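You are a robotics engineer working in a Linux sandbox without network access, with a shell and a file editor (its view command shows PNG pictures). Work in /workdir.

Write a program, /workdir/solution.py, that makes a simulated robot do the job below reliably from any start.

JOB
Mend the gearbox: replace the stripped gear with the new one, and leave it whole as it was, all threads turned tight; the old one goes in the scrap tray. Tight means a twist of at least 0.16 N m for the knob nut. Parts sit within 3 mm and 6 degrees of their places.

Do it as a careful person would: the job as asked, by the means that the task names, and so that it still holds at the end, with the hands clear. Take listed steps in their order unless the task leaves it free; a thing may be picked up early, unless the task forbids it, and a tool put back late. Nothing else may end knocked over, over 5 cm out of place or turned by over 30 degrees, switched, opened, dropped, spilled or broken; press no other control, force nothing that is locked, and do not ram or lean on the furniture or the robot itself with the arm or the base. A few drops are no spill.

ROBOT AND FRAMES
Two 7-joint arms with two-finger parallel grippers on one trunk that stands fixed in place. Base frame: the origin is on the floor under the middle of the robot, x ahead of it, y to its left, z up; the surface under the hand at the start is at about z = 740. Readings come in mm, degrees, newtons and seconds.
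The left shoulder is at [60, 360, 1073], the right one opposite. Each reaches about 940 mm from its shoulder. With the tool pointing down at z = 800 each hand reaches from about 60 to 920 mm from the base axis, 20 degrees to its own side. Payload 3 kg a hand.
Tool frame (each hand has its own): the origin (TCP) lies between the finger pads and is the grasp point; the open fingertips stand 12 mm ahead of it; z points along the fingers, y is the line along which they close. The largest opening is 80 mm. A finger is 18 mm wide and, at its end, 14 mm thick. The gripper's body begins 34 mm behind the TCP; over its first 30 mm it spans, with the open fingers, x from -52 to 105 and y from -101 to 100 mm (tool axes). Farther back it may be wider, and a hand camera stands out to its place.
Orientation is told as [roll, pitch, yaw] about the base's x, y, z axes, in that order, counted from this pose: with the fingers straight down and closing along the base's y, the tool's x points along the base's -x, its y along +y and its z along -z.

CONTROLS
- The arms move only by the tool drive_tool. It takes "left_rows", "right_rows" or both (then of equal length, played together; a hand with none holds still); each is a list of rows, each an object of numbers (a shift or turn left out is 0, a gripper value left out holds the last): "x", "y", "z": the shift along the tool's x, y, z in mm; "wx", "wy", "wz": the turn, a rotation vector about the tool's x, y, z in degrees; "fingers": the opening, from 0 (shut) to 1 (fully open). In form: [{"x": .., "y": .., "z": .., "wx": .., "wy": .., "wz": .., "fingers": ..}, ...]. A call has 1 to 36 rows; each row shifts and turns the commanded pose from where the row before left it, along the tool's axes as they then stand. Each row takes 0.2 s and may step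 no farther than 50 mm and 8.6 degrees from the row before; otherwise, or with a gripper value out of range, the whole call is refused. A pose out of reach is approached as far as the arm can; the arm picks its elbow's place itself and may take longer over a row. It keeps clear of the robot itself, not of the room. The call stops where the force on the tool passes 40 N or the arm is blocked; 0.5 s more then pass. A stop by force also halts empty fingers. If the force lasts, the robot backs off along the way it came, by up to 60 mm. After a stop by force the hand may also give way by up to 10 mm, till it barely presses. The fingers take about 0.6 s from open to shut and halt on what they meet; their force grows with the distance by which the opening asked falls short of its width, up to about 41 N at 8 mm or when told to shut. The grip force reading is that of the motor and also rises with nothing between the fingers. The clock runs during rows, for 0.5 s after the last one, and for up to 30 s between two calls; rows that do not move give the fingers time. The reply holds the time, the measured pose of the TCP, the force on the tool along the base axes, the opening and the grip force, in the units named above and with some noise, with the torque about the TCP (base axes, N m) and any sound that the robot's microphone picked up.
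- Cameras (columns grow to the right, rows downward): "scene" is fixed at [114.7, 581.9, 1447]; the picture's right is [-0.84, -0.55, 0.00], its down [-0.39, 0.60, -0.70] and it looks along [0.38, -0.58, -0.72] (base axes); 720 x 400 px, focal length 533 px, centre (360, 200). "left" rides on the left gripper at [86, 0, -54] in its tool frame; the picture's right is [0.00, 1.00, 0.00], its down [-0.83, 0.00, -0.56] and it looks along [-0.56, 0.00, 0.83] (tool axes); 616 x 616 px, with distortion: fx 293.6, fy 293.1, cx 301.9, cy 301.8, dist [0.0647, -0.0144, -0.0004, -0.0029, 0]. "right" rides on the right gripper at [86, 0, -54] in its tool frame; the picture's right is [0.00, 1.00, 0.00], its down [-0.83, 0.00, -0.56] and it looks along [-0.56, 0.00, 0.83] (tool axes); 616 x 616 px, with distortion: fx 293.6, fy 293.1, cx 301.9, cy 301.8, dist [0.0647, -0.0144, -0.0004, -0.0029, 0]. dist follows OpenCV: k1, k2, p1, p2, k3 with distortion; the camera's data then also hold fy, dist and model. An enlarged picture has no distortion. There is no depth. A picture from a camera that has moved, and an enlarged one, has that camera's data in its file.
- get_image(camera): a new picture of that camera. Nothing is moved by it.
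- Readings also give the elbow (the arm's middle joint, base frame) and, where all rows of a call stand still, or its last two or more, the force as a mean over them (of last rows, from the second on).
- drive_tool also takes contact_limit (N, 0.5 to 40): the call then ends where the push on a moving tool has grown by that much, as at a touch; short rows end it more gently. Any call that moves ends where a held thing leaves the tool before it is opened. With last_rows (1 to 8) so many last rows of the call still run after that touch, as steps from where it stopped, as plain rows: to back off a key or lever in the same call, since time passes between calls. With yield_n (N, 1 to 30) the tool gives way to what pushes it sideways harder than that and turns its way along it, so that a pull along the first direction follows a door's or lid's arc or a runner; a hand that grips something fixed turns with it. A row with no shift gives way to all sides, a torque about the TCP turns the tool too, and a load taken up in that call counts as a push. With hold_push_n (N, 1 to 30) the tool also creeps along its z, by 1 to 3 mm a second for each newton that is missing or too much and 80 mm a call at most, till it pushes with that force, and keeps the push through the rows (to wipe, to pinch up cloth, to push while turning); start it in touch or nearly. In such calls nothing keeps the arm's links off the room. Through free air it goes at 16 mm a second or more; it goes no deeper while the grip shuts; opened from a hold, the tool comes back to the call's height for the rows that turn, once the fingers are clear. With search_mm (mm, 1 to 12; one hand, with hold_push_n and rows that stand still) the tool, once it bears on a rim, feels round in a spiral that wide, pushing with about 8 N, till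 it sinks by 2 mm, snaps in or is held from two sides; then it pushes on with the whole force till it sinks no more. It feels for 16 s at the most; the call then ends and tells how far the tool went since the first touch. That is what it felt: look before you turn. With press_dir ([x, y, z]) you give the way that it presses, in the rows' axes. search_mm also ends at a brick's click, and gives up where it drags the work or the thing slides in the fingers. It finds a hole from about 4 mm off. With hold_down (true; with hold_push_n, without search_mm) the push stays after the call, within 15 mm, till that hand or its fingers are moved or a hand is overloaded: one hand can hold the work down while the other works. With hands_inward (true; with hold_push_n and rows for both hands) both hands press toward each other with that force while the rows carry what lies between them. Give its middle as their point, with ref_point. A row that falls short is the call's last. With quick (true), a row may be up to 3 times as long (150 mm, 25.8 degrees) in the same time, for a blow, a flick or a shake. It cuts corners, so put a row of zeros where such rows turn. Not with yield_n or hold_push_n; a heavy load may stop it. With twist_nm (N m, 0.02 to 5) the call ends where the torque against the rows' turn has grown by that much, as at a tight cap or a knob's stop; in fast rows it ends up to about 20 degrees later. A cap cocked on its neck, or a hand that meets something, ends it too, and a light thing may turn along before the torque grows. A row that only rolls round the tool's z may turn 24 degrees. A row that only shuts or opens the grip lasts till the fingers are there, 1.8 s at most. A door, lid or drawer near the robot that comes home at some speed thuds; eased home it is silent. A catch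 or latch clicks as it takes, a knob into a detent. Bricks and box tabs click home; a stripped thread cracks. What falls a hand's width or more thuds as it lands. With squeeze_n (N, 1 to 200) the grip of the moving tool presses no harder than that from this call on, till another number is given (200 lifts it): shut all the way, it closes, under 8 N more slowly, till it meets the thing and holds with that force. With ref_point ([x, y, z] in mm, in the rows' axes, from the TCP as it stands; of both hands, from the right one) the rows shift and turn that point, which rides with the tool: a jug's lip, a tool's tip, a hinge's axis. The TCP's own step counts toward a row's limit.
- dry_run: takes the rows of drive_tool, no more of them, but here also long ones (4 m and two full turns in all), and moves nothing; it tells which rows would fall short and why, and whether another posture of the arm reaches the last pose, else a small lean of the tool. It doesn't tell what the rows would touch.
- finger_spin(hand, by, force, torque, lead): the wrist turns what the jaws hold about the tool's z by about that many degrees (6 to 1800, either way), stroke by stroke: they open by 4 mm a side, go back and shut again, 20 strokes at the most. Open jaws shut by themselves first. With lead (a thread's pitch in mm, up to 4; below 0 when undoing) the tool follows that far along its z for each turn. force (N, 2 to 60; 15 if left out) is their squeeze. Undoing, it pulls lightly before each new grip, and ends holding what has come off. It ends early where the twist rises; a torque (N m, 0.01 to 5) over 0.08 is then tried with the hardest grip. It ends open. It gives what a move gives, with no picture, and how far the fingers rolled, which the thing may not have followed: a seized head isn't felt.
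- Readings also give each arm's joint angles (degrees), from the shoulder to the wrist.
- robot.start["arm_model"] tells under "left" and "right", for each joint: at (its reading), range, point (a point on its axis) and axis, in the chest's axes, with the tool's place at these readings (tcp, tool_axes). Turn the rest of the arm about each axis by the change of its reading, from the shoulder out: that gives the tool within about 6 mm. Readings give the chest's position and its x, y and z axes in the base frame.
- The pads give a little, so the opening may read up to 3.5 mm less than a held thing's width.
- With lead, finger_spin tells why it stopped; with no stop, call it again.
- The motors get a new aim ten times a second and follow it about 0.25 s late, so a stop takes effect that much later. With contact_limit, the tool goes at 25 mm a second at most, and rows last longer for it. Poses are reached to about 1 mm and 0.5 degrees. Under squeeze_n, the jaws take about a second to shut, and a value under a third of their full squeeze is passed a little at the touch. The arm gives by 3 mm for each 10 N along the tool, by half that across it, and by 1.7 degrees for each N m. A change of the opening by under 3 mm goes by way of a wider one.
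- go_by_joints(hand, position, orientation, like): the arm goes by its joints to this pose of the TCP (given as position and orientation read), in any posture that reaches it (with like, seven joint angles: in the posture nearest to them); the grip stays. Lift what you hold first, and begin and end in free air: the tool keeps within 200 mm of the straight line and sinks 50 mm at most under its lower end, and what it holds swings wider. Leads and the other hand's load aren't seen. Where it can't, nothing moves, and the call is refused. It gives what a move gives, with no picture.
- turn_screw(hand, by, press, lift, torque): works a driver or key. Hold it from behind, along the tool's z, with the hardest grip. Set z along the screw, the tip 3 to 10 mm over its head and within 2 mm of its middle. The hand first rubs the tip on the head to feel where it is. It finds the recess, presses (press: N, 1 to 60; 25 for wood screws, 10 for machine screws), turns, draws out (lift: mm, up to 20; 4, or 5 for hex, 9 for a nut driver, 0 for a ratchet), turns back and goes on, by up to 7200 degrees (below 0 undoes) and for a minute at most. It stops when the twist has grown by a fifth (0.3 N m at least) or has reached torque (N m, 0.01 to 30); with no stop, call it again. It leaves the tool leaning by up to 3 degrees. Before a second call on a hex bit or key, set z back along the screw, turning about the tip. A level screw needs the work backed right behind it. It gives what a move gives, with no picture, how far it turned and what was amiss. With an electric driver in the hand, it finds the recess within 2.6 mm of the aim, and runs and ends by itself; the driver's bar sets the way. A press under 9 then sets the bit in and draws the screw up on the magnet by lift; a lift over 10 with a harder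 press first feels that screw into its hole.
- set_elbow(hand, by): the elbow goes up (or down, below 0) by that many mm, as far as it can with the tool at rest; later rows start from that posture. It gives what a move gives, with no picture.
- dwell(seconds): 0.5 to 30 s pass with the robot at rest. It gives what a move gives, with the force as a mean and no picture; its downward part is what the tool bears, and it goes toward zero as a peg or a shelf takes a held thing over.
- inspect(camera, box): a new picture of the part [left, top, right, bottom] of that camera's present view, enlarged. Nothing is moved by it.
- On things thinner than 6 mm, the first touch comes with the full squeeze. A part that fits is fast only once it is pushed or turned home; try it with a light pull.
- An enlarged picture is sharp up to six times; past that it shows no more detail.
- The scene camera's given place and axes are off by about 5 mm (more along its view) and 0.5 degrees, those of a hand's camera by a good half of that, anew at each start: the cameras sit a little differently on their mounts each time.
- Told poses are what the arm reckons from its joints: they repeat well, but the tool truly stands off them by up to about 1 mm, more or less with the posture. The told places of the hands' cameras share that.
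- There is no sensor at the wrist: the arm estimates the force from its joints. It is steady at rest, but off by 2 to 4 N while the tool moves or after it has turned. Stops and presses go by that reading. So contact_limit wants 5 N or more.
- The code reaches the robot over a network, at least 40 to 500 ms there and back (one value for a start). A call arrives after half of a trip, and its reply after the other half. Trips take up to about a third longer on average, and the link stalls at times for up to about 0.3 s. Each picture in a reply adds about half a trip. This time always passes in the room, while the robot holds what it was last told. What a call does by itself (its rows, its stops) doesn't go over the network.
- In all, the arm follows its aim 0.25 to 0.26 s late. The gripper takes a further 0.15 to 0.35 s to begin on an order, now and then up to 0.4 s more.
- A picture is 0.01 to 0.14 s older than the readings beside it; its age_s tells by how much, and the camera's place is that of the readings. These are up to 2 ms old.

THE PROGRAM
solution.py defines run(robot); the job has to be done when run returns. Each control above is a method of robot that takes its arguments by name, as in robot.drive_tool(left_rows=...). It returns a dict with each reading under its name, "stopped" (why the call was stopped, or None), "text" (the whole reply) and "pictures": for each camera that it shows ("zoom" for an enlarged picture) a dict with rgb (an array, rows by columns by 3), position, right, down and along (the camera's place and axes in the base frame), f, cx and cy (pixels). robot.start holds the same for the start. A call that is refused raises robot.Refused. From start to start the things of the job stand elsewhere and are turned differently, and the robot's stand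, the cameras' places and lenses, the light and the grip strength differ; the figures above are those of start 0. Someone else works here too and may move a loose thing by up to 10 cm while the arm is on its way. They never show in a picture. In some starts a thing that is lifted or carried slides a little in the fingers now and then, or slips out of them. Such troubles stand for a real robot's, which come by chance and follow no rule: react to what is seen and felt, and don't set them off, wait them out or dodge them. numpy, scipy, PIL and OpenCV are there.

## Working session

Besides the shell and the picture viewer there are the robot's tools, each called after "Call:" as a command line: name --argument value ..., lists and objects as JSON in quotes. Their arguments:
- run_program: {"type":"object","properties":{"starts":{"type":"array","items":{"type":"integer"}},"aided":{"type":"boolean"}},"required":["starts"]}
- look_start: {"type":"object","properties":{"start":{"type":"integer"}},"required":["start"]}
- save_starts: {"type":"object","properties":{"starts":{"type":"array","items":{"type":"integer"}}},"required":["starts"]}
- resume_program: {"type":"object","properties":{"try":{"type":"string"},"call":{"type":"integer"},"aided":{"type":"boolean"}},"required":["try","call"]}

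Start 0 reads:
time_s: 0.0
left_position: [523.6, 320.3, 1007.0]
left_orientation: [0.0, 0.0, -0.1]
left_contact_force: [0.0, 0.0, 0.0]
left_ft_torque: [0.0, 0.0, 0.0]
left_gripper_width: 80.0
left_finger_force: 0.0
left_joint angles: [0.6, -9.3, 4.2, 139.4, 0.9, 49.9, 4.1]
left_elbow: [90.0, 354.0, 1398.1]
right_position: [577.0, -171.5, 1074.1]
right_orientation: [0.0, 0.1, 0.0]
right_contact_force: [0.0, 0.0, 0.0]
right_ft_torque: [0.0, 0.0, 0.0]
right_gripper_width: 80.0
right_finger_force: 0.0
right_joint angles: [16.0, 0.4, 4.1, 117.5, 0.0, 62.1, 20.0]
right_elbow: [140.2, -331.0, 1388.0]
chest position: [-0.1, -0.1, 1072.9]
chest axes: [[1.0, -0.0004, 0.0], [0.0004, 1.0, 0.0], [0.0, 0.0, 1.0]]
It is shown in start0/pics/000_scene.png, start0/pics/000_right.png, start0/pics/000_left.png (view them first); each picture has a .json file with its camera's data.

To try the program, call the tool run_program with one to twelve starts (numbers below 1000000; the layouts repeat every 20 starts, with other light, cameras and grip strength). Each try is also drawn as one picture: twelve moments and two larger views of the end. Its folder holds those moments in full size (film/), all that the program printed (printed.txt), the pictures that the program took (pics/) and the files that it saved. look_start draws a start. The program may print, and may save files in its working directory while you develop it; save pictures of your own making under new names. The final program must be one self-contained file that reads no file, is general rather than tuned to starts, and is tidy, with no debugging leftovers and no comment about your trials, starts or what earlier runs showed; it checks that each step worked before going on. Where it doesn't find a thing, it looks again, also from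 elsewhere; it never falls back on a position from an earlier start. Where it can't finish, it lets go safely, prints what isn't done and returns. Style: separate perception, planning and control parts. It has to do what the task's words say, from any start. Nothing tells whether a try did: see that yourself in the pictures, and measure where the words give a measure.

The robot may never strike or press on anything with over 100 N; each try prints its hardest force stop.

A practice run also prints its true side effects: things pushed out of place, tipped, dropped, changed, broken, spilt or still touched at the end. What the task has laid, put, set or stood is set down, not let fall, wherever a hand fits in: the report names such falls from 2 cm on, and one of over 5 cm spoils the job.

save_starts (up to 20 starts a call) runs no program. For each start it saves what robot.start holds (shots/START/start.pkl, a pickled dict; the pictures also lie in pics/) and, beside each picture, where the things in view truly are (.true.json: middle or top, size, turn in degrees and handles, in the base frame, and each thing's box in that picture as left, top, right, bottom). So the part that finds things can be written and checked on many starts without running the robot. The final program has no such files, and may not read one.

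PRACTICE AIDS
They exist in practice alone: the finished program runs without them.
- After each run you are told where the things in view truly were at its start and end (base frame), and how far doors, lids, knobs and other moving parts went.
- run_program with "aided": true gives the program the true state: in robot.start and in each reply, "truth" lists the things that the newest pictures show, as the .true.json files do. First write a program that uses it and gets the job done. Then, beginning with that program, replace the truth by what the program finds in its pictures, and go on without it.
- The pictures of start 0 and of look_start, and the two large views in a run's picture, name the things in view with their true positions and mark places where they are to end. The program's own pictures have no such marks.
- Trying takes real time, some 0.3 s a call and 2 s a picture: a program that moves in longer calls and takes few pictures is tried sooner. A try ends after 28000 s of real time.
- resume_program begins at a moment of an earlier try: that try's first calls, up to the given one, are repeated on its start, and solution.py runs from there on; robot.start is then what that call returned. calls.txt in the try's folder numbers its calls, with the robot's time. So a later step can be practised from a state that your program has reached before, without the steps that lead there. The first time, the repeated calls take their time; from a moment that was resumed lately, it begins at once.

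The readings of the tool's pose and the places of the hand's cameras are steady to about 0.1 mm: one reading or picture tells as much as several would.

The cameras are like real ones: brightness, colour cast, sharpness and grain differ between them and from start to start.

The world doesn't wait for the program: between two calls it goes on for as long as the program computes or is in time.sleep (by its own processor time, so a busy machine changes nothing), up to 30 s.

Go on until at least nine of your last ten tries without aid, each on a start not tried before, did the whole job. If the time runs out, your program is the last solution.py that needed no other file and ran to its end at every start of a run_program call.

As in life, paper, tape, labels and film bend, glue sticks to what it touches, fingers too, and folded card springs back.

```bash
cd /workdir; ls -laR . | head -50; cat start0/pics/*.json; nproc; free -g; python3 -c "import cv2, scipy, numpy; print(cv2.__version__, scipy.__version__, numpy.__version__)"; pip list 2>/dev/null
```

```text
.:
total 16
drwxr-xr-x  4 agent agent 4096 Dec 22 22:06 .
drwxr-xr-x 22 root  root  4096 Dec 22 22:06 ..
drwxr-xr-x  2 agent agent 4096 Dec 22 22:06 pics
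drwxr-xr-x  3 agent agent 4096 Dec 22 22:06 start0

./pics:
total 8
drwxr-xr-x 2 agent agent 4096 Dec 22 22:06 .
drwxr-xr-x 4 agent agent 4096 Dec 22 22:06 ..

./start0:
total 12
drwxr-xr-x 3 agent agent 4096 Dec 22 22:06 .
drwxr-xr-x 4 agent agent 4096 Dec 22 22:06 ..
drwxr-xr-x 2 agent agent 4096 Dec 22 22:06 pics

./start0/pics:
total 1384
drwxr-xr-x 2 agent agent   4096 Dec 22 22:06 .
drwxr-xr-x 3 agent agent   4096 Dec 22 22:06 ..
-rw-r--r-- 1 agent agent    270 Jan  1  1970 000_left.json
-rw-r--r-- 1 agent agent 519339 Jan  1  1970 000_left.png
-rw-r--r-- 1 agent agent    273 Jan  1  1970 000_right.json
-rw-r--r-- 1 agent agent 469958 Jan  1  1970 000_right.png
-rw-r--r-- 1 agent agent    195 Jan  1  1970 000_scene.json
-rw-r--r-- 1 agent agent 403392 Jan  1  1970 000_scene.png
{"position": [437.6, 320.1, 1060.2], "right": [0.0015, 1.0, 0.001], "down": [0.8269, -0.0018, 0.5625], "along": [0.5625, -0.0, -0.8269], "f": 293.6, "cx": 301.9, "cy": 301.8, "fy": 293.1, "dist": [0.0647, -0.0144, -0.0004, -0.0029, 0], "model": "radial", "age_s": 0.032}{"position": [491.2, -171.1, 1129.3], "right": [0.001, 1.0, 0.0015], "down": [0.8275, -0.0017, 0.5614], "along": [0.5614, 0.0007, -0.8275], "f": 293.6, "cx": 301.9, "cy": 301.8, "fy": 293.1, "dist": [0.0647, -0.0144, -0.0004, -0.0029, 0], "model": "radial", "age_s": 0.046}{"position": [114.7, 581.9, 1447.0], "right": [-0.8372, -0.5469, 0.0], "down": [-0.3927, 0.6011, -0.696], "along": [0.3806, -0.5827, -0.718], "f": 533.0, "cx": 360.0, "cy": 200.0, "age_s": 0.037}2
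               total        used        free      shared  buff/cache   available
Mem:               3           0           3           0           0           3
Swap:              0           0           0
4.12.0 1.16.1 2.3.5
```

View /workdir/start0/pics/000_scene.png

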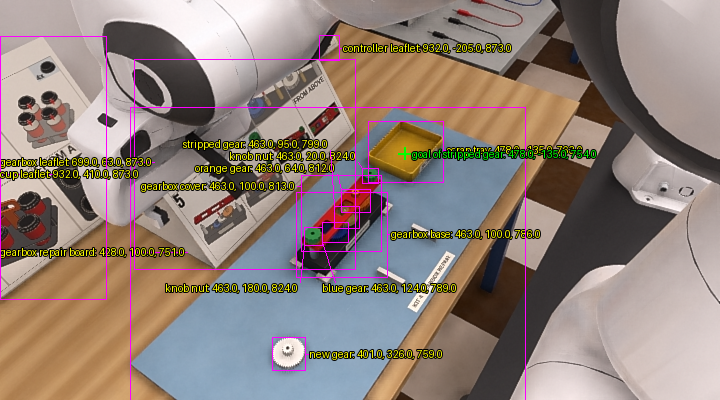

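View /workdir/start0/pics/000_right.png

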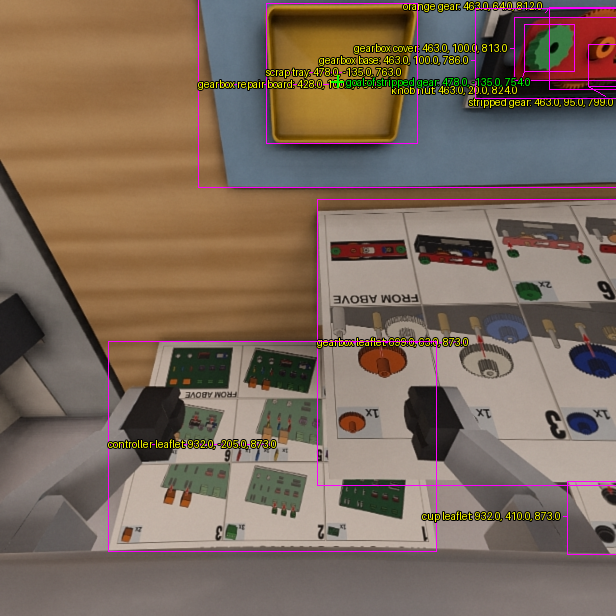

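View /workdir/start0/pics/000_left.png

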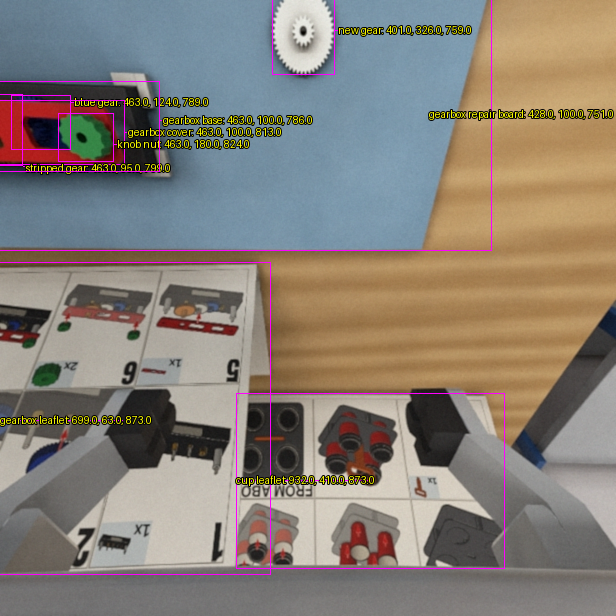

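Call:
save_starts --starts '[0,1,2,3,4,5,6,7,8,9,10,11,12,13,14,15,16,17,18,19]'

```text
shots/0: start.pkl, pics/000_scene.true.json, pics/000_right.true.json, pics/000_left.true.json
shots/1: start.pkl, pics/000_scene.true.json, pics/000_right.true.json, pics/000_left.true.json
shots/2: start.pkl, pics/000_scene.true.json, pics/000_right.true.json, pics/000_left.true.json
shots/3: start.pkl, pics/000_scene.true.json, pics/000_right.true.json, pics/000_left.true.json
shots/4: start.pkl, pics/000_scene.true.json, pics/000_right.true.json, pics/000_left.true.json
shots/5: start.pkl, pics/000_scene.true.json, pics/000_right.true.json, pics/000_left.true.json
shots/6: start.pkl, pics/000_scene.true.json, pics/000_right.true.json, pics/000_left.true.json
shots/7: start.pkl, pics/000_scene.true.json, pics/000_right.true.json, pics/000_left.true.json
shots/8: start.pkl, pics/000_scene.true.json, pics/000_right.true.json, pics/000_left.true.json
shots/9: start.pkl, pics/000_scene.true.json, pics/000_right.true.json, pics/000_left.true.json
shots/10: start.pkl, pics/000_scene.true.json, pics/000_right.true.json, pics/000_left.true.json
shots/11: start.pkl, pics/000_scene.true.json, pics/000_right.true.json, pics/000_left.true.json
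shots/12: start.pkl, pics/000_scene.true.json, pics/000_right.true.json, pics/000_left.true.json
shots/13: start.pkl, pics/000_scene.true.json, pics/000_right.true.json, pics/000_left.true.json
shots/14: start.pkl, pics/000_scene.true.json, pics/000_right.true.json, pics/000_left.true.json
shots/15: start.pkl, pics/000_scene.true.json, pics/000_right.true.json, pics/000_left.true.json
shots/16: start.pkl, pics/000_scene.true.json, pics/000_right.true.json, pics/000_left.true.json
shots/17: start.pkl, pics/000_scene.true.json, pics/000_right.true.json, pics/000_left.true.json
shots/18: start.pkl, pics/000_scene.true.json, pics/000_right.true.json, pics/000_left.true.json
shots/19: start.pkl, pics/000_scene.true.json, pics/000_right.true.json, pics/000_left.true.json
```

```bash
cd /workdir; ls shots/0 shots/0/pics; cat shots/0/pics/000_scene.true.json; python3 -c "
import pickle
s=pickle.load(open('shots/0/start.pkl','rb'))
for k,v in s.items():
    if k=='pictures':
        for c,p in v.items(): print(c,{a:(b if a!='rgb' else b.shape) for a,b in p.items()})
    else: print(k,v)
"
```

```text
shots/0:
pics
start.pkl

shots/0/pics:
000_left.json
000_left.png
000_left.true.json
000_right.json
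000_right.png
000_right.true.json
000_scene.json
000_scene.png
000_scene.true.json
{"time_s": 0.0, "things": [{"name": "blue gear", "centre": [463.0, 124.0, 789.0], "size": [39.0, 39.0, 19.0], "yaw": -90.0, "tilt": 0, "foot_top_z": [780.0, 799.0], "box": [322, 222, 348, 242]}, {"name": "new gear", "centre": [401.0, 326.0, 759.0], "size": [43.0, 43.0, 19.0], "yaw": -96.0, "tilt": 0, "foot_top_z": [750.0, 769.0], "box": [272, 337, 305, 370]}, {"name": "orange gear", "centre": [463.0, 64.0, 812.0], "size": [47.0, 47.0, 24.0], "yaw": -90.0, "tilt": 0, "foot_top_z": [800.0, 824.0], "box": [341, 189, 370, 212]}, {"name": "gearbox cover", "centre": [463.0, 100.0, 813.0], "size": [184.0, 36.0, 5.0], "yaw": -90.0, "tilt": 0, "foot_top_z": [811.0, 816.0], "box": [301, 175, 381, 251]}, {"name": "knob nut", "centre": [463.0, 180.0, 824.0], "size": [26.0, 26.0, 16.0], "yaw": -90.0, "tilt": 0, "foot_top_z": [816.0, 832.0], "box": [304, 227, 322, 245]}, {"name": "knob nut", "centre": [463.0, 20.0, 824.0], "size": [26.0, 26.0, 16.0], "yaw": -90.0, "tilt": 0, "foot_top_z": [816.0, 832.0], "box": [362, 168, 378, 183]}, {"name": "stripped gear", "centre": [463.0, 95.0, 799.0], "size": [43.0, 43.0, 19.0], "yaw": -90.0, "tilt": 0, "foot_top_z": [790.0, 809.0], "box": [334, 206, 359, 228]}, {"name": "scrap tray", "top": [478.0, -135.0, 754.0], "size": [124.0, 94.0], "yaw": -90.0}, {"name": "gearbox base", "centre": [463.0, 100.0, 786.0], "size": [184.0, 58.0, 73.0], "yaw": -90.0, "tilt": 0, "foot_top_z": [750.0, 823.0], "box": [296, 192, 387, 277]}, {"name": "scrap tray", "centre": [478.0, -135.0, 763.0], "size": [130.0, 100.0, 26.0], "yaw": -90.0, "tilt": 0, "foot_top_z": [750.0, 776.0], "box": [368, 121, 443, 182]}, {"name": "gearbox repair board", "centre": [428.0, 100.0, 751.0], "size": [720.0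, 300.0, 22.0], "yaw": -90.0, "tilt": 0, "foot_top_z": [740.0, 762.0], "box": [130, 107, 525, 400]}, {"name": "gearbox leaflet", "centre": [699.0, 63.0, 873.0], "size": [420.0, 193.0, 265.0], "yaw": -89.0, "tilt": 0, "foot_top_z": [740.0, 1005.0], "box": [134, 59, 355, 269]}, {"name": "controller leaflet", "centre": [932.0, -205.0, 873.0], "size": [420.0, 193.0, 265.0], "yaw": -90.0, "tilt": 0, "foot_top_z": [740.0, 1005.0], "box": [319, 35, 339, 60]}, {"name": "cup leaflet", "centre": [932.0, 410.0, 873.0], "size": [420.0, 193.0, 265.0], "yaw": -90.0, "tilt": 0, "foot_top_z": [740.0, 1005.0], "box": [0, 36, 106, 299]}]}stopped None
text time_s: 0.0
left_position: [523.6, 320.3, 1007.0]
left_orientation: [0.0, 0.0, -0.1]
left_contact_force: [0.0, 0.0, 0.0]
left_ft_torque: [0.0, 0.0, 0.0]
left_gripper_width: 80.0
left_finger_force: 0.0
left_joint angles: [0.6, -9.3, 4.2, 139.4, 0.9, 49.9, 4.1]
left_elbow: [90.0, 354.0, 1398.1]
right_position: [577.0, -171.5, 1074.1]
right_orientation: [0.0, 0.1, 0.0]
right_contact_force: [0.0, 0.0, 0.0]
right_ft_torque: [0.0, 0.0, 0.0]
right_gripper_width: 80.0
right_finger_force: 0.0
right_joint angles: [16.0, 0.4, 4.1, 117.5, 0.0, 62.1, 20.0]
right_elbow: [140.2, -331.0, 1388.0]
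chest position: [-0.1, -0.1, 1072.9]
chest axes: [[1.0, -0.0004, 0.0], [0.0004, 1.0, 0.0], [0.0, 0.0, 1.0]]
time_s 0.0
left_position [523.6, 320.3, 1007.0]
left_orientation [0.0, 0.0, -0.1]
left_contact_force [0.0, 0.0, 0.0]
left_ft_torque [0.0, 0.0, 0.0]
left_gripper_width 80.0
left_finger_force 0.0
left_joint angles [0.6, -9.3, 4.2, 139.4, 0.9, 49.9, 4.1]
left_elbow [90.0, 354.0, 1398.1]
right_position [577.0, -171.5, 1074.1]
right_orientation [0.0, 0.1, 0.0]
right_contact_force [0.0, 0.0, 0.0]
right_ft_torque [0.0, 0.0, 0.0]
right_gripper_width 80.0
right_finger_force 0.0
right_joint angles [16.0, 0.4, 4.1, 117.5, 0.0, 62.1, 20.0]
right_elbow [140.2, -331.0, 1388.0]
chest position [-0.1, -0.1, 1072.9]
chest axes [[1.0, -0.0004, 0.0], [0.0004, 1.0, 0.0], [0.0, 0.0, 1.0]]
scene {'position': array([ 114.7,  581.9, 1447. ]), 'right': array([-0.8372, -0.5469,  0.    ]), 'down': array([-0.3927,  0.6011, -0.696 ]), 'along': array([ 0.3806, -0.5827, -0.718 ]), 'f': 533.0, 'cx': 360.0, 'cy': 200.0, 'age_s': 0.037, 'rgb': (400, 720, 3)}
right {'position': array([ 491.2, -171.1, 1129.3]), 'right': array([0.001 , 1.    , 0.0015]), 'down': array([ 0.8275, -0.0017,  0.5614]), 'along': array([ 5.614e-01,  7.000e-04, -8.275e-01]), 'f': 293.6, 'cx': 301.9, 'cy': 301.8, 'fy': 293.1, 'dist': array([ 0.0647, -0.0144, -0.0004, -0.0029,  0.    ]), 'model': 'radial', 'age_s': 0.046, 'rgb': (616, 616, 3)}
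left {'position': array([ 437.6,  320.1, 1060.2]), 'right': array([0.0015, 1.    , 0.001 ]), 'down': array([ 0.8269, -0.0018,  0.5625]), 'along': array([ 0.5625, -0.    , -0.8269]), 'f': 293.6, 'cx': 301.9, 'cy': 301.8, 'fy': 293.1, 'dist': array([ 0.0647, -0.0144, -0.0004, -0.0029,  0.    ]), 'model': 'radial', 'age_s': 0.032, 'rgb': (616, 616, 3)}
arm_model {'left': {'at': [0.56, -9.31, 4.25, 139.39, 0.9, 49.9, 4.13], 'range': [[-164.0, 164.0], [-99.0, 99.0], [-164.0, 164.0], [6.0, 174.0], [-164.0, 164.0], [-33.0, 179.0], [-209.0, 119.0]], 'point': [[60.0, 360.0, 0.0], [60.0, 360.0, 0.0], [8.9, 360.5, 311.8], [90.0, 353.6, 325.1], [435.9, 327.0, 140.9], [435.9, 327.0, 140.9], [523.6, 320.6, 33.9]], 'axis': [[0.0, 0.0, -1.0], [0.0098, 1.0, 0.0], [0.1617, -0.0016, -0.9868], [0.0829, 0.9965, 0.012], [-0.7628, 0.0557, 0.6442], [0.0728, 0.9973, -0.0001], [0.0001, 0.0001, 1.0]], 'slides': [False, False, False, False, False, False, False], 'tcp': [523.6, 320.6, -66.1], 'tool_axes': [[-1.0, 0.0009, 0.0001], [0.0009, 1.0, -0.0001], [-0.0001, -0.0001, -1.0]]}, 'right': {'at': [15.99, 0.42, 4.06, 117.52, 0.01, 62.12, 20.05], 'range': [[-164.0, 164.0], [-99.0, 99.0], [-164.0, 164.0], [6.0, 174.0], [-164.0, 164.0], [-33.0, 179.0], [-209.0, 119.0]], 'point': [[60.0, -360.0, 0.0], [60.0, -360.0, 0.0], [62.2, -359.4, 316.0], [139.7, -331.1, 315.4], [494.7, -201.4, 208.3], [494.7, -201.4, 208.3], [577.2, -171.3, 101.2]], 'axis': [[0.0, 0.0, 1.0], [-0.2755, 0.9613, 0.0], [0.0071, 0.002, 1.0], [-0.3429, 0.9394, 0.0005], [0.8298, 0.3031, -0.4686], [-0.3428, 0.9394, 0.0007], [-0.0013, 0.0003, -1.0]], 'slides': [False, False, False, False, False, False, False], 'tcp': [577.1, -171.2, 1.2], 'tool_axes': [[-1.0, 0.0, 0.0013], [0.0, 1.0, 0.0003], [-0.0013, 0.0003, -1.0]]}}
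```

```bash
cd /workdir; cat > summ.py <<'E'
import json,pickle,glob
import numpy as np
from PIL import Image
for i in range(20):
    th={}
    for c in ['scene','left','right']:
        for t in json.load(open(f'shots/{i}/pics/000_{c}.true.json'))['things']:
            if 'centre' in t: th[(t['name'],tuple(t['centre']))]=t
    s=pickle.load(open(f'shots/{i}/start.pkl','rb'))
    print('==',i,s['left_position'],s['left_orientation'],s['right_position'],s['right_orientation'],s['chest position'],s['pictures']['scene']['position'])
    for k,t in sorted(th.items()):
        if 'cup' in k[0] or 'contr' in k[0]: continue
        if i>3 and k[0] in('blue gear','orange gear','gearbox cover','knob nut'): continue
        print('  ',t['name'],t['centre'],t['size'] if i<4 else '',t['yaw'],t['tilt'] or '',end=';')
    print()
ims=[Image.open(f'shots/{i}/pics/000_scene.png') for i in range(20)]
for k in range(2):
    M=Image.new('RGB',(720*3,400*4))
    for j,im in enumerate(ims[k*12:k*12+12]): M.paste(im,(j%3*720,j//3*400))
    M.save(f'pics/m{k}.png')
E
python3 summ.py
```

```text
== 0 [523.6, 320.3, 1007.0] [0.0, 0.0, -0.1] [577.0, -171.5, 1074.1] [0.0, 0.1, 0.0] [-0.1, -0.1, 1072.9] [ 114.7  581.9 1447. ]
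   blue gear [463.0, 124.0, 789.0] [39.0, 39.0, 19.0] -90.0 ;   gearbox base [463.0, 100.0, 786.0] [184.0, 58.0, 73.0] -90.0 ;   gearbox cover [463.0, 100.0, 813.0] [184.0, 36.0, 5.0] -90.0 ;   gearbox leaflet [699.0, 63.0, 873.0] [420.0, 193.0, 265.0] -89.0 ;   gearbox repair board [428.0, 100.0, 751.0] [720.0, 300.0, 22.0] -90.0 ;   knob nut [463.0, 20.0, 824.0] [26.0, 26.0, 16.0] -90.0 ;   knob nut [463.0, 180.0, 824.0] [26.0, 26.0, 16.0] -90.0 ;   new gear [401.0, 326.0, 759.0] [43.0, 43.0, 19.0] -96.0 ;   orange gear [463.0, 64.0, 812.0] [47.0, 47.0, 24.0] -90.0 ;   scrap tray [478.0, -135.0, 763.0] [130.0, 100.0, 26.0] -90.0 ;   stripped gear [463.0, 95.0, 799.0] [43.0, 43.0, 19.0] -90.0 ;
== 1 [502.5, 334.0, 1071.7] [0.0, 0.0, 0.0] [512.9, -153.5, 1083.4] [0.0, 0.0, 0.0] [0.0, 0.1, 1073.0] [ 292.7  113.2 1668.7]
   blue gear [513.0, 124.0, 789.0] [39.0, 39.0, 19.0] -90.0 ;   gearbox base [513.0, 100.0, 786.0] [184.0, 58.0, 73.0] -90.0 ;   gearbox cover [513.0, 100.0, 813.0] [184.0, 36.0, 5.0] -90.0 ;   gearbox leaflet [764.0, 85.0, 873.0] [420.0, 193.0, 265.0] -92.0 ;   gearbox repair board [478.0, 100.0, 751.0] [720.0, 300.0, 22.0] -90.0 ;   knob nut [513.0, 20.0, 824.0] [26.0, 26.0, 16.0] -90.0 ;   knob nut [513.0, 180.0, 824.0] [26.0, 26.0, 16.0] -90.0 ;   new gear [485.0, 324.0, 759.0] [43.0, 43.0, 19.0] -132.0 ;   orange gear [513.0, 64.0, 812.0] [47.0, 47.0, 24.0] -90.0 ;   scrap tray [513.0, -71.0, 763.0] [130.0, 100.0, 26.0] -8.0 ;   stripped gear [513.0, 95.0, 799.0] [43.0, 43.0, 19.0] -90.0 ;
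== 2 [582.6, 373.1, 1048.2] [0.0, 0.0, 0.0] [647.0, -211.9, 1089.9] [0.0, 0.0, 0.0] [-0.2, 0.0, 1073.0] [  88.   811.7 1812.4]
   blue gear [463.0, 124.0, 789.0] [39.0, 39.0, 19.0] -90.0 ;   gearbox base [463.0, 100.0, 786.0] [184.0, 58.0, 73.0] -90.0 ;   gearbox cover [463.0, 100.0, 813.0] [184.0, 36.0, 5.0] -90.0 ;   gearbox leaflet [704.0, 105.0, 873.0] [420.0, 193.0, 265.0] -93.0 ;   gearbox repair board [428.0, 100.0, 751.0] [720.0, 300.0, 22.0] -90.0 ;   knob nut [463.0, 20.0, 824.0] [26.0, 26.0, 16.0] -90.0 ;   knob nut [463.0, 180.0, 824.0] [26.0, 26.0, 16.0] -90.0 ;   new gear [466.0, 307.0, 759.0] [43.0, 43.0, 19.0] 30.0 ;   orange gear [463.0, 64.0, 812.0] [47.0, 47.0, 24.0] -90.0 ;   scrap tray [478.0, -135.0, 763.0] [130.0, 100.0, 26.0] -90.0 ;   stripped gear [463.0, 95.0, 799.0] [43.0, 43.0, 19.0] -90.0 ;
== 3 [480.2, 274.4, 1103.7] [0.0, 0.0, 0.0] [543.2, -90.2, 1029.3] [0.0, 0.0, 0.0] [0.1, 0.0, 1072.9] [  67.5  815.4 1624. ]
   blue gear [463.0, 124.0, 789.0] [39.0, 39.0, 19.0] -90.0 ;   gearbox base [463.0, 100.0, 786.0] [184.0, 58.0, 73.0] -90.0 ;   gearbox cover [463.0, 100.0, 813.0] [184.0, 36.0, 5.0] -90.0 ;   gearbox leaflet [705.0, 72.0, 873.0] [420.0, 193.0, 265.0] -87.0 ;   gearbox repair board [428.0, 100.0, 751.0] [720.0, 300.0, 22.0] -90.0 ;   knob nut [463.0, 20.0, 824.0] [26.0, 26.0, 16.0] -90.0 ;   knob nut [463.0, 180.0, 824.0] [26.0, 26.0, 16.0] -90.0 ;   new gear [378.0, 214.0, 759.0] [43.0, 43.0, 19.0] 122.0 ;   orange gear [463.0, 64.0, 812.0] [47.0, 47.0, 24.0] -90.0 ;   scrap tray [478.0, -135.0, 763.0] [130.0, 100.0, 26.0] -90.0 ;   stripped gear [463.0, 95.0, 799.0] [43.0, 43.0, 19.0] -90.0 ;
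== 4 [455.9, 288.6, 1097.1] [0.0, 0.0, 0.0] [408.2, -44.4, 1101.9] [0.0, 0.0, 0.0] [-0.0, -0.0, 1073.1] [  69.2  574.3 1451.3]
   gearbox base [463.0, 150.0, 786.0]  -90.0 ;   gearbox leaflet [705.0, 76.0, 873.0]  -94.0 ;   gearbox repair board [428.0, 150.0, 751.0]  -90.0 ;   new gear [469.0, 359.0, 759.0]  168.0 ;   scrap tray [478.0, -85.0, 763.0]  -90.0 ;   stripped gear [463.0, 145.0, 799.0]  -90.0 ;
== 5 [538.4, 366.3, 1050.0] [0.0, 0.0, -0.1] [657.9, -169.0, 1096.5] [0.0, 0.0, -0.1] [0.0, -0.1, 1073.0] [   8.   625.5 1379.6]
   gearbox base [463.0, 100.0, 786.0]  -90.0 ;   gearbox leaflet [717.0, 127.0, 873.0]  -92.0 ;   gearbox repair board [428.0, 100.0, 751.0]  -90.0 ;   new gear [567.0, 205.0, 759.0]  -145.0 ;   scrap tray [478.0, -135.0, 763.0]  -90.0 ;   stripped gear [463.0, 95.0, 799.0]  -90.0 ;
== 6 [551.9, 379.2, 1088.9] [0.0, 0.1, 0.0] [553.0, -177.1, 1102.8] [0.0, 0.0, 0.0] [-0.0, -0.0, 1073.0] [  10.8  621.5 1398. ]
   gearbox base [463.0, 100.0, 786.0]  -90.0 ;   gearbox leaflet [692.0, 72.0, 873.0]  -90.0 ;   new gear [537.0, -19.0, 759.0]  116.0 ;   scrap tray [478.0, -135.0, 763.0]  -90.0 ;   stripped gear [463.0, 95.0, 799.0]  -90.0 ;
== 7 [419.0, 388.3, 1095.3] [0.0, 0.0, 0.0] [409.1, -37.8, 1083.7] [0.1, 0.0, 0.1] [0.2, -0.0, 1073.0] [  22.3  600.2 1388.9]
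   gearbox base [463.0, 200.0, 786.0]  -90.0 ;   gearbox leaflet [703.0, 114.0, 873.0]  -91.0 ;   gearbox repair board [428.0, 200.0, 751.0]  -90.0 ;   new gear [448.0, 329.0, 759.0]  -81.0 ;   scrap tray [478.0, -35.0, 763.0]  -90.0 ;   stripped gear [463.0, 195.0, 799.0]  -90.0 ;
== 8 [500.3, 280.7, 1087.4] [0.0, 0.0, 0.0] [580.8, -212.2, 1013.0] [0.0, 0.0, -0.1] [-0.1, 0.1, 1072.9] [ 148.5   26.6 2002.7]
   gearbox base [563.0, 50.0, 786.0]  -90.0 ;   gearbox leaflet [814.0, -46.0, 873.0]  -88.0 ;   gearbox repair board [528.0, 50.0, 751.0]  -90.0 ;   new gear [639.0, 43.0, 759.0]  -117.0 ;   scrap tray [578.0, -185.0, 763.0]  -90.0 ;   stripped gear [563.0, 45.0, 799.0]  -90.0 ;
== 9 [600.4, 315.5, 1080.1] [0.0, -0.1, 0.1] [518.4, -181.5, 1084.7] [0.0, -0.1, -0.1] [-0.0, 0.0, 1073.0] [ 185.8  -93.  1695.9]
   gearbox base [463.0, 100.0, 786.0]  -90.0 ;   gearbox leaflet [706.0, 175.0, 873.0]  -91.0 ;   gearbox repair board [428.0, 100.0, 751.0]  -90.0 ;   new gear [445.0, 229.0, 759.0]  95.0 ;   scrap tray [478.0, -135.0, 763.0]  -90.0 ;   stripped gear [463.0, 95.0, 799.0]  -90.0 ;
== 10 [489.4, 492.8, 1024.9] [0.0, 0.0, -0.1] [520.7, -82.5, 1012.0] [-0.1, 0.0, -0.2] [-0.0, 0.0, 1073.0] [  53.2  734.4 1342.6]
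   gearbox base [513.0, 200.0, 786.0]  -90.0 ;   gearbox leaflet [759.0, 246.0, 873.0]  -93.0 ;   gearbox repair board [478.0, 200.0, 751.0]  -90.0 ;   new gear [532.0, 453.0, 759.0]  45.0 ;   scrap tray [566.0, 41.0, 763.0]  -1.0 ;   stripped gear [513.0, 195.0, 799.0]  -90.0 ;
== 11 [495.9, 246.4, 1091.5] [0.0, 0.0, 0.0] [560.8, -124.8, 1080.1] [0.0, 0.0, 0.0] [-0.1, 0.0, 1073.2] [ 330.5   75.8 1696.3]
   gearbox base [563.0, 100.0, 786.0]  -90.0 ;   gearbox leaflet [805.0, 125.0, 873.0]  -87.0 ;   gearbox repair board [528.0, 100.0, 751.0]  -90.0 ;   new gear [615.0, 295.0, 759.0]  -132.0 ;   scrap tray [578.0, -135.0, 763.0]  -90.0 ;   stripped gear [563.0, 95.0, 799.0]  -90.0 ;
== 12 [592.7, 349.3, 1051.0] [-0.1, -0.1, 0.0] [567.0, -132.5, 1053.8] [0.1, 0.0, -0.1] [0.1, -0.0, 1073.2] [  49.5  619.2 1376.5]
   gearbox base [463.0, 100.0, 786.0]  -90.0 ;   gearbox leaflet [716.0, 83.0, 873.0]  -92.0 ;   gearbox repair board [428.0, 100.0, 751.0]  -90.0 ;   new gear [558.0, 78.0, 759.0]  -121.0 ;   scrap tray [457.0, -71.0, 763.0]  -12.0 ;   stripped gear [463.0, 95.0, 799.0]  -90.0 ;
== 13 [612.5, 315.7, 1036.8] [0.0, 0.0, 0.0] [606.7, -168.2, 1050.4] [-0.1, 0.1, 0.1] [0.0, 0.0, 1072.9] [  73.5  610.9 1386.8]
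   gearbox base [513.0, 100.0, 786.0]  -90.0 ;   gearbox leaflet [759.0, 68.0, 873.0]  -90.0 ;   gearbox repair board [478.0, 100.0, 751.0]  -90.0 ;   new gear [516.0, 350.0, 759.0]  123.0 ;   scrap tray [528.0, -135.0, 763.0]  -90.0 ;   stripped gear [513.0, 95.0, 799.0]  -90.0 ;
== 14 [475.1, 206.1, 1037.0] [0.0, 0.0, 0.0] [550.4, -220.5, 1031.4] [0.0, 0.0, 0.0] [-0.1, -0.0, 1073.1] [  45.4 -591.1 1183.1]
   gearbox base [563.0, 0.0, 786.0]  -90.0 ;   gearbox leaflet [807.0, 6.0, 873.0]  -91.0 ;   gearbox repair board [528.0, 0.0, 751.0]  -90.0 ;   new gear [544.0, 216.0, 759.0]  -45.0 ;   scrap tray [578.0, -235.0, 763.0]  -90.0 ;   stripped gear [563.0, -5.0, 799.0]  -90.0 ;
== 15 [479.7, 275.0, 1034.4] [0.0, -0.1, -0.1] [404.5, -69.1, 1098.2] [0.0, 0.0, 0.0] [-0.0, -0.1, 1072.9] [ 101.6 -908.9 1096.5]
   gearbox base [563.0, 150.0, 786.0]  -90.0 ;   gearbox leaflet [813.0, 136.0, 873.0]  -90.0 ;   gearbox repair board [528.0, 150.0, 751.0]  -90.0 ;   new gear [499.0, 350.0, 759.0]  -153.0 ;   scrap tray [578.0, -85.0, 763.0]  -90.0 ;   stripped gear [563.0, 145.0, 799.0]  -90.0 ;
== 16 [668.4, 195.3, 1005.8] [0.0, -0.1, -0.1] [549.2, -209.4, 1002.1] [0.0, 0.0, 0.0] [-0.1, -0.0, 1072.9] [ 110.9 -699.2 1197.4]
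   gearbox base [513.0, 0.0, 786.0]  -90.0 ;   gearbox leaflet [744.0, 116.0, 873.0]  -89.0 ;   gearbox repair board [478.0, 0.0, 751.0]  -90.0 ;   new gear [550.0, 216.0, 759.0]  -108.0 ;   scrap tray [528.0, -235.0, 763.0]  -90.0 ;   stripped gear [513.0, -5.0, 799.0]  -90.0 ;
== 17 [538.2, 339.7, 1012.1] [0.0, 0.0, -0.1] [520.2, -156.0, 1027.8] [0.1, 0.0, 0.0] [0.0, -0.2, 1073.1] [-155.6  736.4 1636.9]
   gearbox base [463.0, 100.0, 786.0]  -90.0 ;   gearbox leaflet [707.0, 134.0, 873.0]  -88.0 ;   gearbox repair board [428.0, 100.0, 751.0]  -90.0 ;   new gear [553.0, 90.0, 759.0]  -77.0 ;   scrap tray [478.0, -135.0, 763.0]  -90.0 ;   stripped gear [463.0, 95.0, 799.0]  -90.0 ;
== 18 [551.2, 316.0, 1051.2] [0.1, 0.1, -0.2] [555.2, -195.4, 1091.0] [0.0, 0.0, 0.0] [0.1, 0.1, 1073.0] [ 218.2  683.  1296.3]
   gearbox base [513.0, 50.0, 786.0]  -90.0 ;   gearbox leaflet [756.0, 15.0, 873.0]  -92.0 ;   gearbox repair board [478.0, 50.0, 751.0]  -90.0 ;   new gear [414.0, 206.0, 759.0]  -153.0 ;   scrap tray [530.0, -128.0, 763.0]  101.0 ;   stripped gear [513.0, 45.0, 799.0]  -90.0 ;
== 19 [542.4, 225.7, 1034.0] [0.0, 0.0, -0.1] [621.1, -189.7, 1003.0] [0.0, -0.1, -0.1] [0.1, -0.0, 1073.0] [ 296.7  741.8 1210.9]
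   gearbox base [513.0, 50.0, 786.0]  -90.0 ;   gearbox leaflet [757.0, 118.0, 873.0]  -89.0 ;   gearbox repair board [478.0, 50.0, 751.0]  -90.0 ;   new gear [576.0, 226.0, 759.0]  60.0 ;   scrap tray [528.0, -185.0, 763.0]  -90.0 ;   stripped gear [513.0, 45.0, 799.0]  -90.0 ;
```

View /workdir/pics/m0.png

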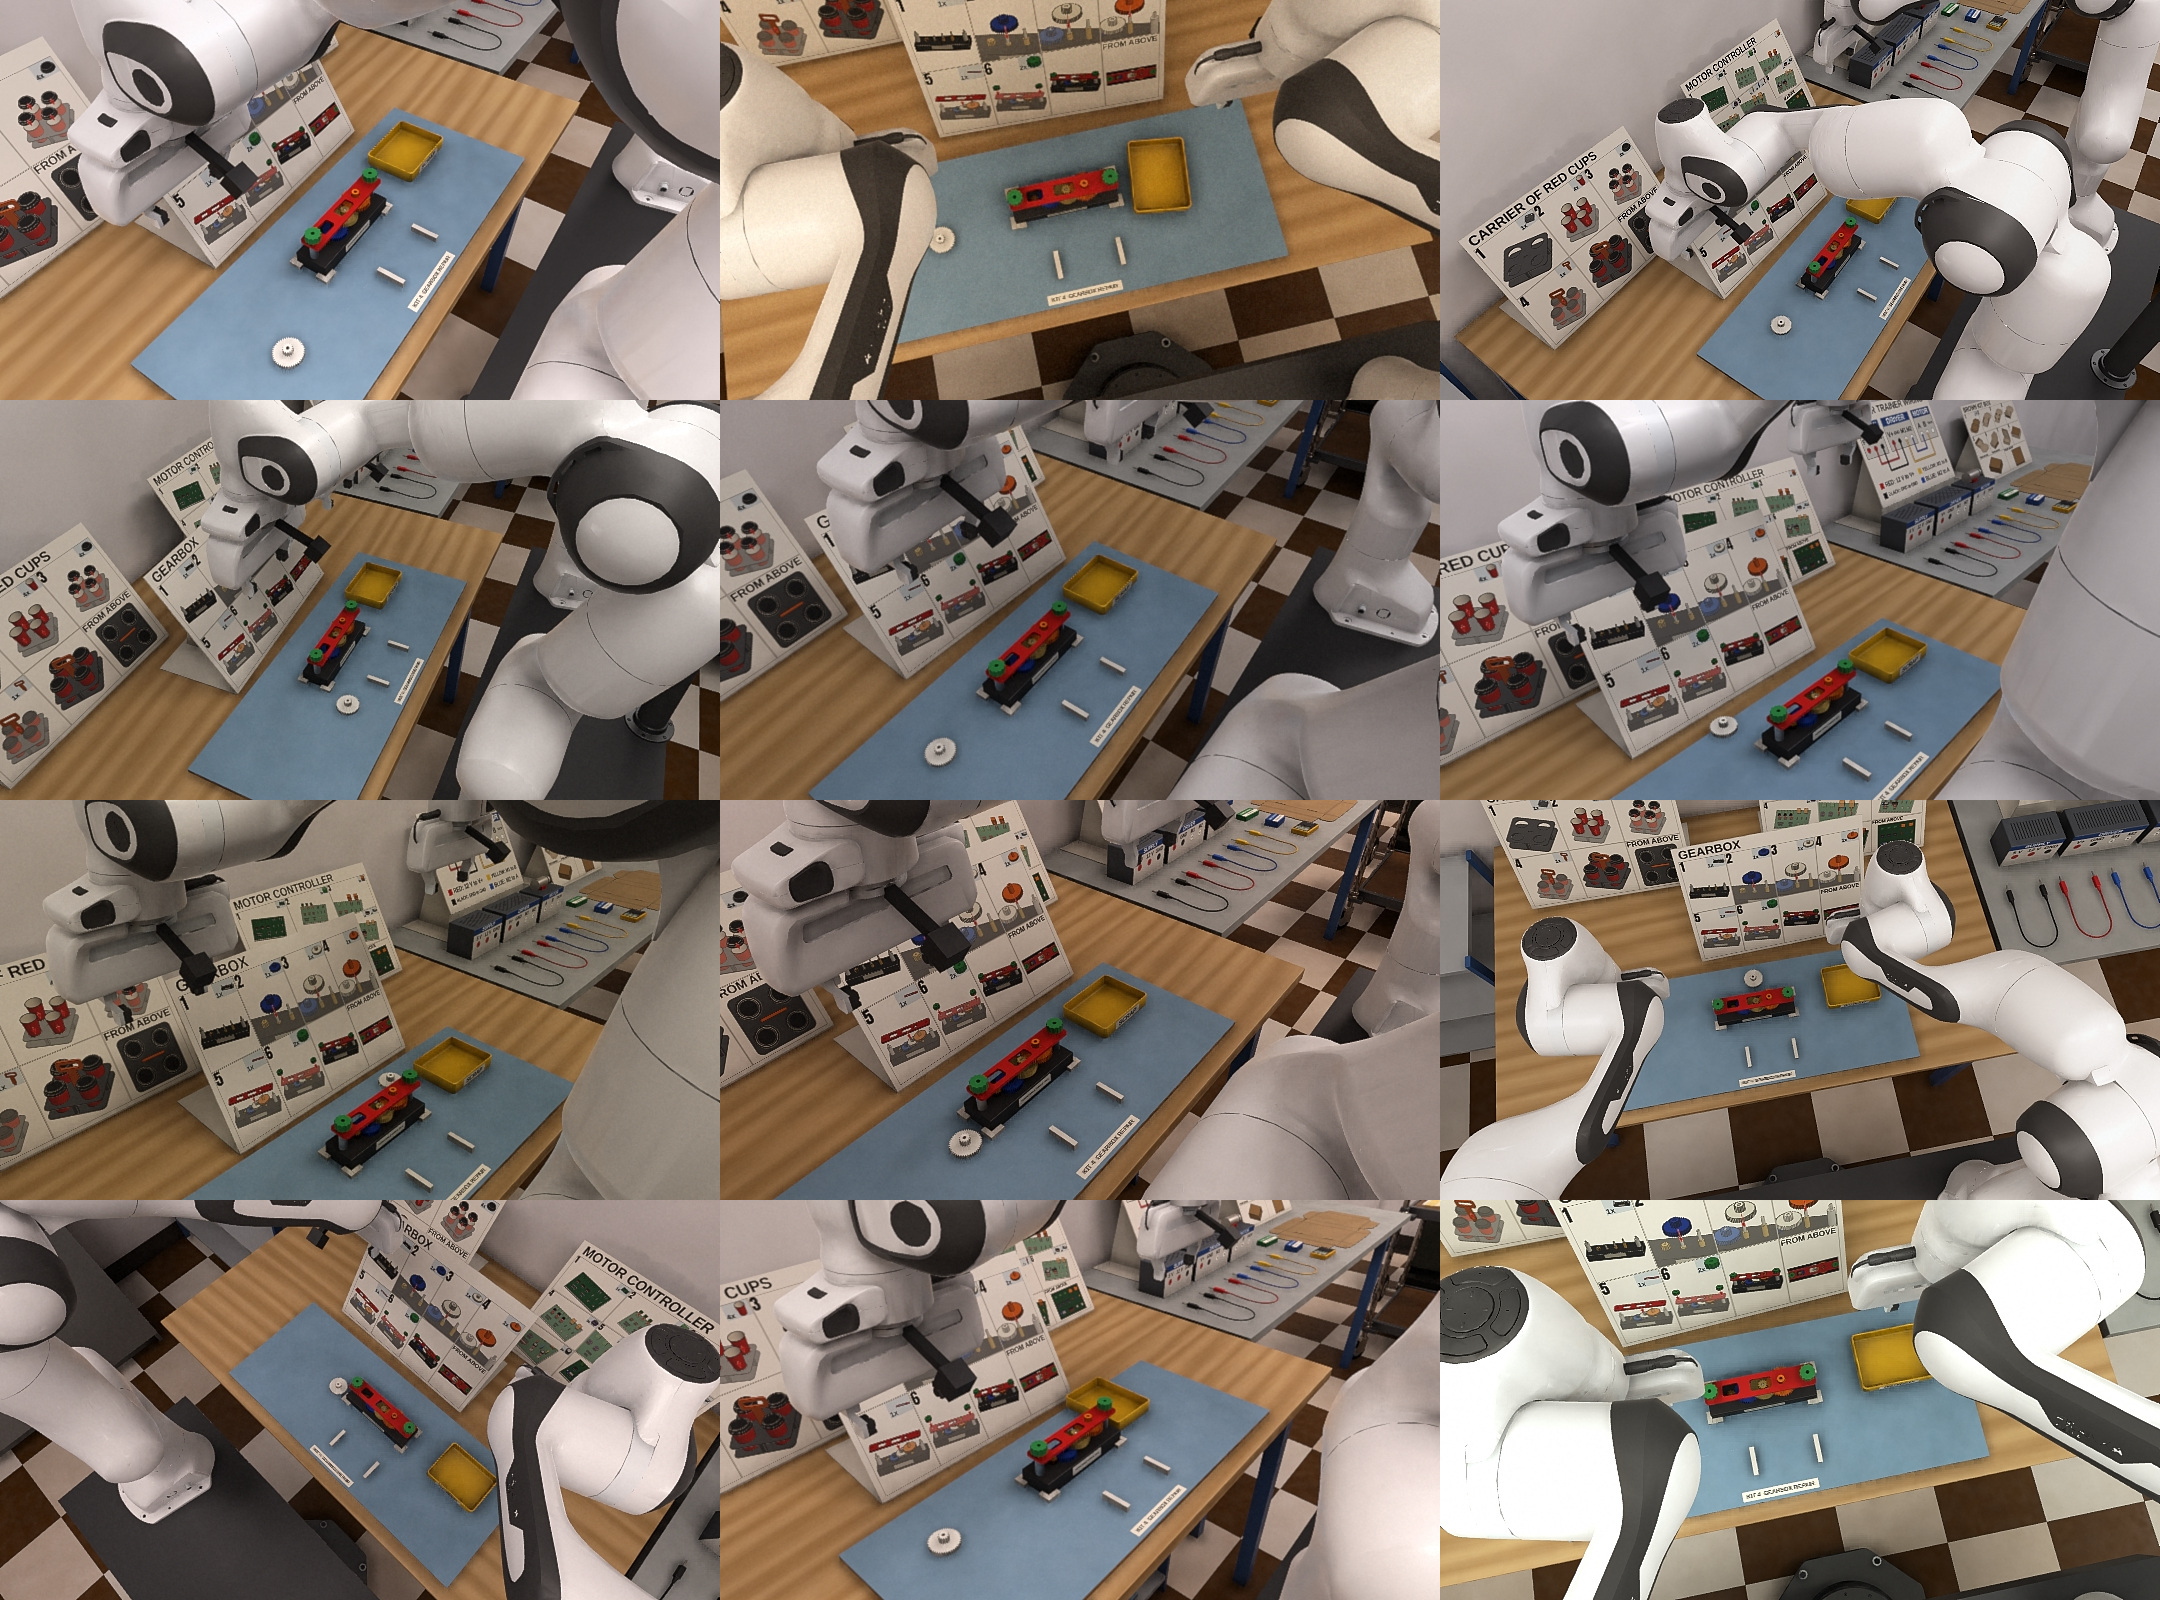

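```bash
mkdir -p /workdir/dev; cd /workdir; cat > dev/lib0.py <<'E'
import numpy as np, cv2, pickle
from scipy.spatial.transform import Rotation as Rot
R0=np.diag([-1.,1.,-1.])
def rot(rpy): return Rot.from_euler('xyz',rpy,degrees=True).as_matrix()@R0
class Arm:
    def __init__(s,robot,side):
        s.r=robot; s.side=side; s.take(robot.start)
    def take(s,rep):
        s.rep=rep
        if s.side+'_position' in rep:
            s.p=np.array(rep[s.side+'_position']); s.o=np.array(rep[s.side+'_orientation']); s.R=rot(s.o)
            s.f=np.array(rep[s.side+'_contact_force']); s.w=rep[s.side+'_gripper_width']; s.t=np.array(rep[s.side+'_ft_torque'])
        return rep
    def say(s,tag=''):
        r=s.rep
        print(tag,'t',r.get('time_s'),s.p,s.o,'F',s.f,'T',s.t,'w',s.w,'g',r.get(s.side+'_finger_force'),'stop',r['stopped'],[ (k,v) for k,v in r.items() if not k.startswith(('left','right','chest')) and k not in('text','pictures','truth','time_s','stopped','arm_model')])
    def drive(s,rows,**k):
        return s.take(s.r.drive_tool(**{s.side+'_rows':rows},**k))
    def go(s,p,o=None,step=40,fingers=None,still=0,**k):
        R=s.R if o is None else rot(o)
        d=np.array(p,float)-s.p; rv=Rot.from_matrix(s.R.T@R).as_rotvec(degrees=True)
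        n=int(max(1,np.ceil(np.linalg.norm(d)/step),np.ceil(np.linalg.norm(rv)/8)))
        rows=[];C=s.R
        for i in range(n):
            v=C.T@d/n; w=rv/n
            row=dict(zip(['x','y','z','wx','wy','wz'],map(float,[*v,*w])))
            if fingers is not None: row['fingers']=fingers/80
            rows.append(row); C=C@Rot.from_rotvec(w,degrees=True).as_matrix()
        return s.drive(rows+[{'x':0}]*still,**k)
    def grip(s,w,n=1,**k):
        return s.drive([{'fingers':w/80}]*n,**k)
def truth(rep,name):
    return [t for t in rep['truth'] if t['name']==name and 'centre' in t]
E
cat dev/lib0.py - > solution.py <<'E'
def run(robot):
    L=Arm(robot,'left')
    print(robot.start.get('truth'))
    L.go([500,70,1000],[0,-35,0]); L.say()
    print(L.rep['text'], L.rep['pictures'].keys())
    r=robot.inspect(camera='left',box=[60,30,560,420]); print(r['text']); print({k:(v if k!='rgb' else v.shape) for k,v in r['pictures']['zoom'].items()})
    L.go([549,100,900],[0,0,0]); L.say()
    r=robot.get_image(camera='left'); print(r['text'])
    r=robot.inspect(camera='left',box=[100,0,500,220]); print(r['text']); print({k:(v if k!='rgb' else v.shape) for k,v in r['pictures']['zoom'].items()})
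    L.go([400,100,860],[0,0,0]); L.say()
    r=robot.get_image(camera='left')
    r=robot.inspect(camera='left',box=[100,250,500,550])
    L.go([380,100,810],[0,-25,0]); L.say()
    r=robot.get_image(camera='left')
    r=robot.inspect(camera='left',box=[100,250,500,550])
    L.go([463,100,900],[0,0,0]); L.say()
    r=robot.get_image(camera='left')
    r=robot.inspect(camera='left',box=[100,180,500,380])
    r=robot.inspect(camera='left',box=[250,240,350,340]);print({k:(v if k!='rgb' else v.shape) for k,v in r['pictures']['zoom'].items()})
E
```

```text
(no output)
```

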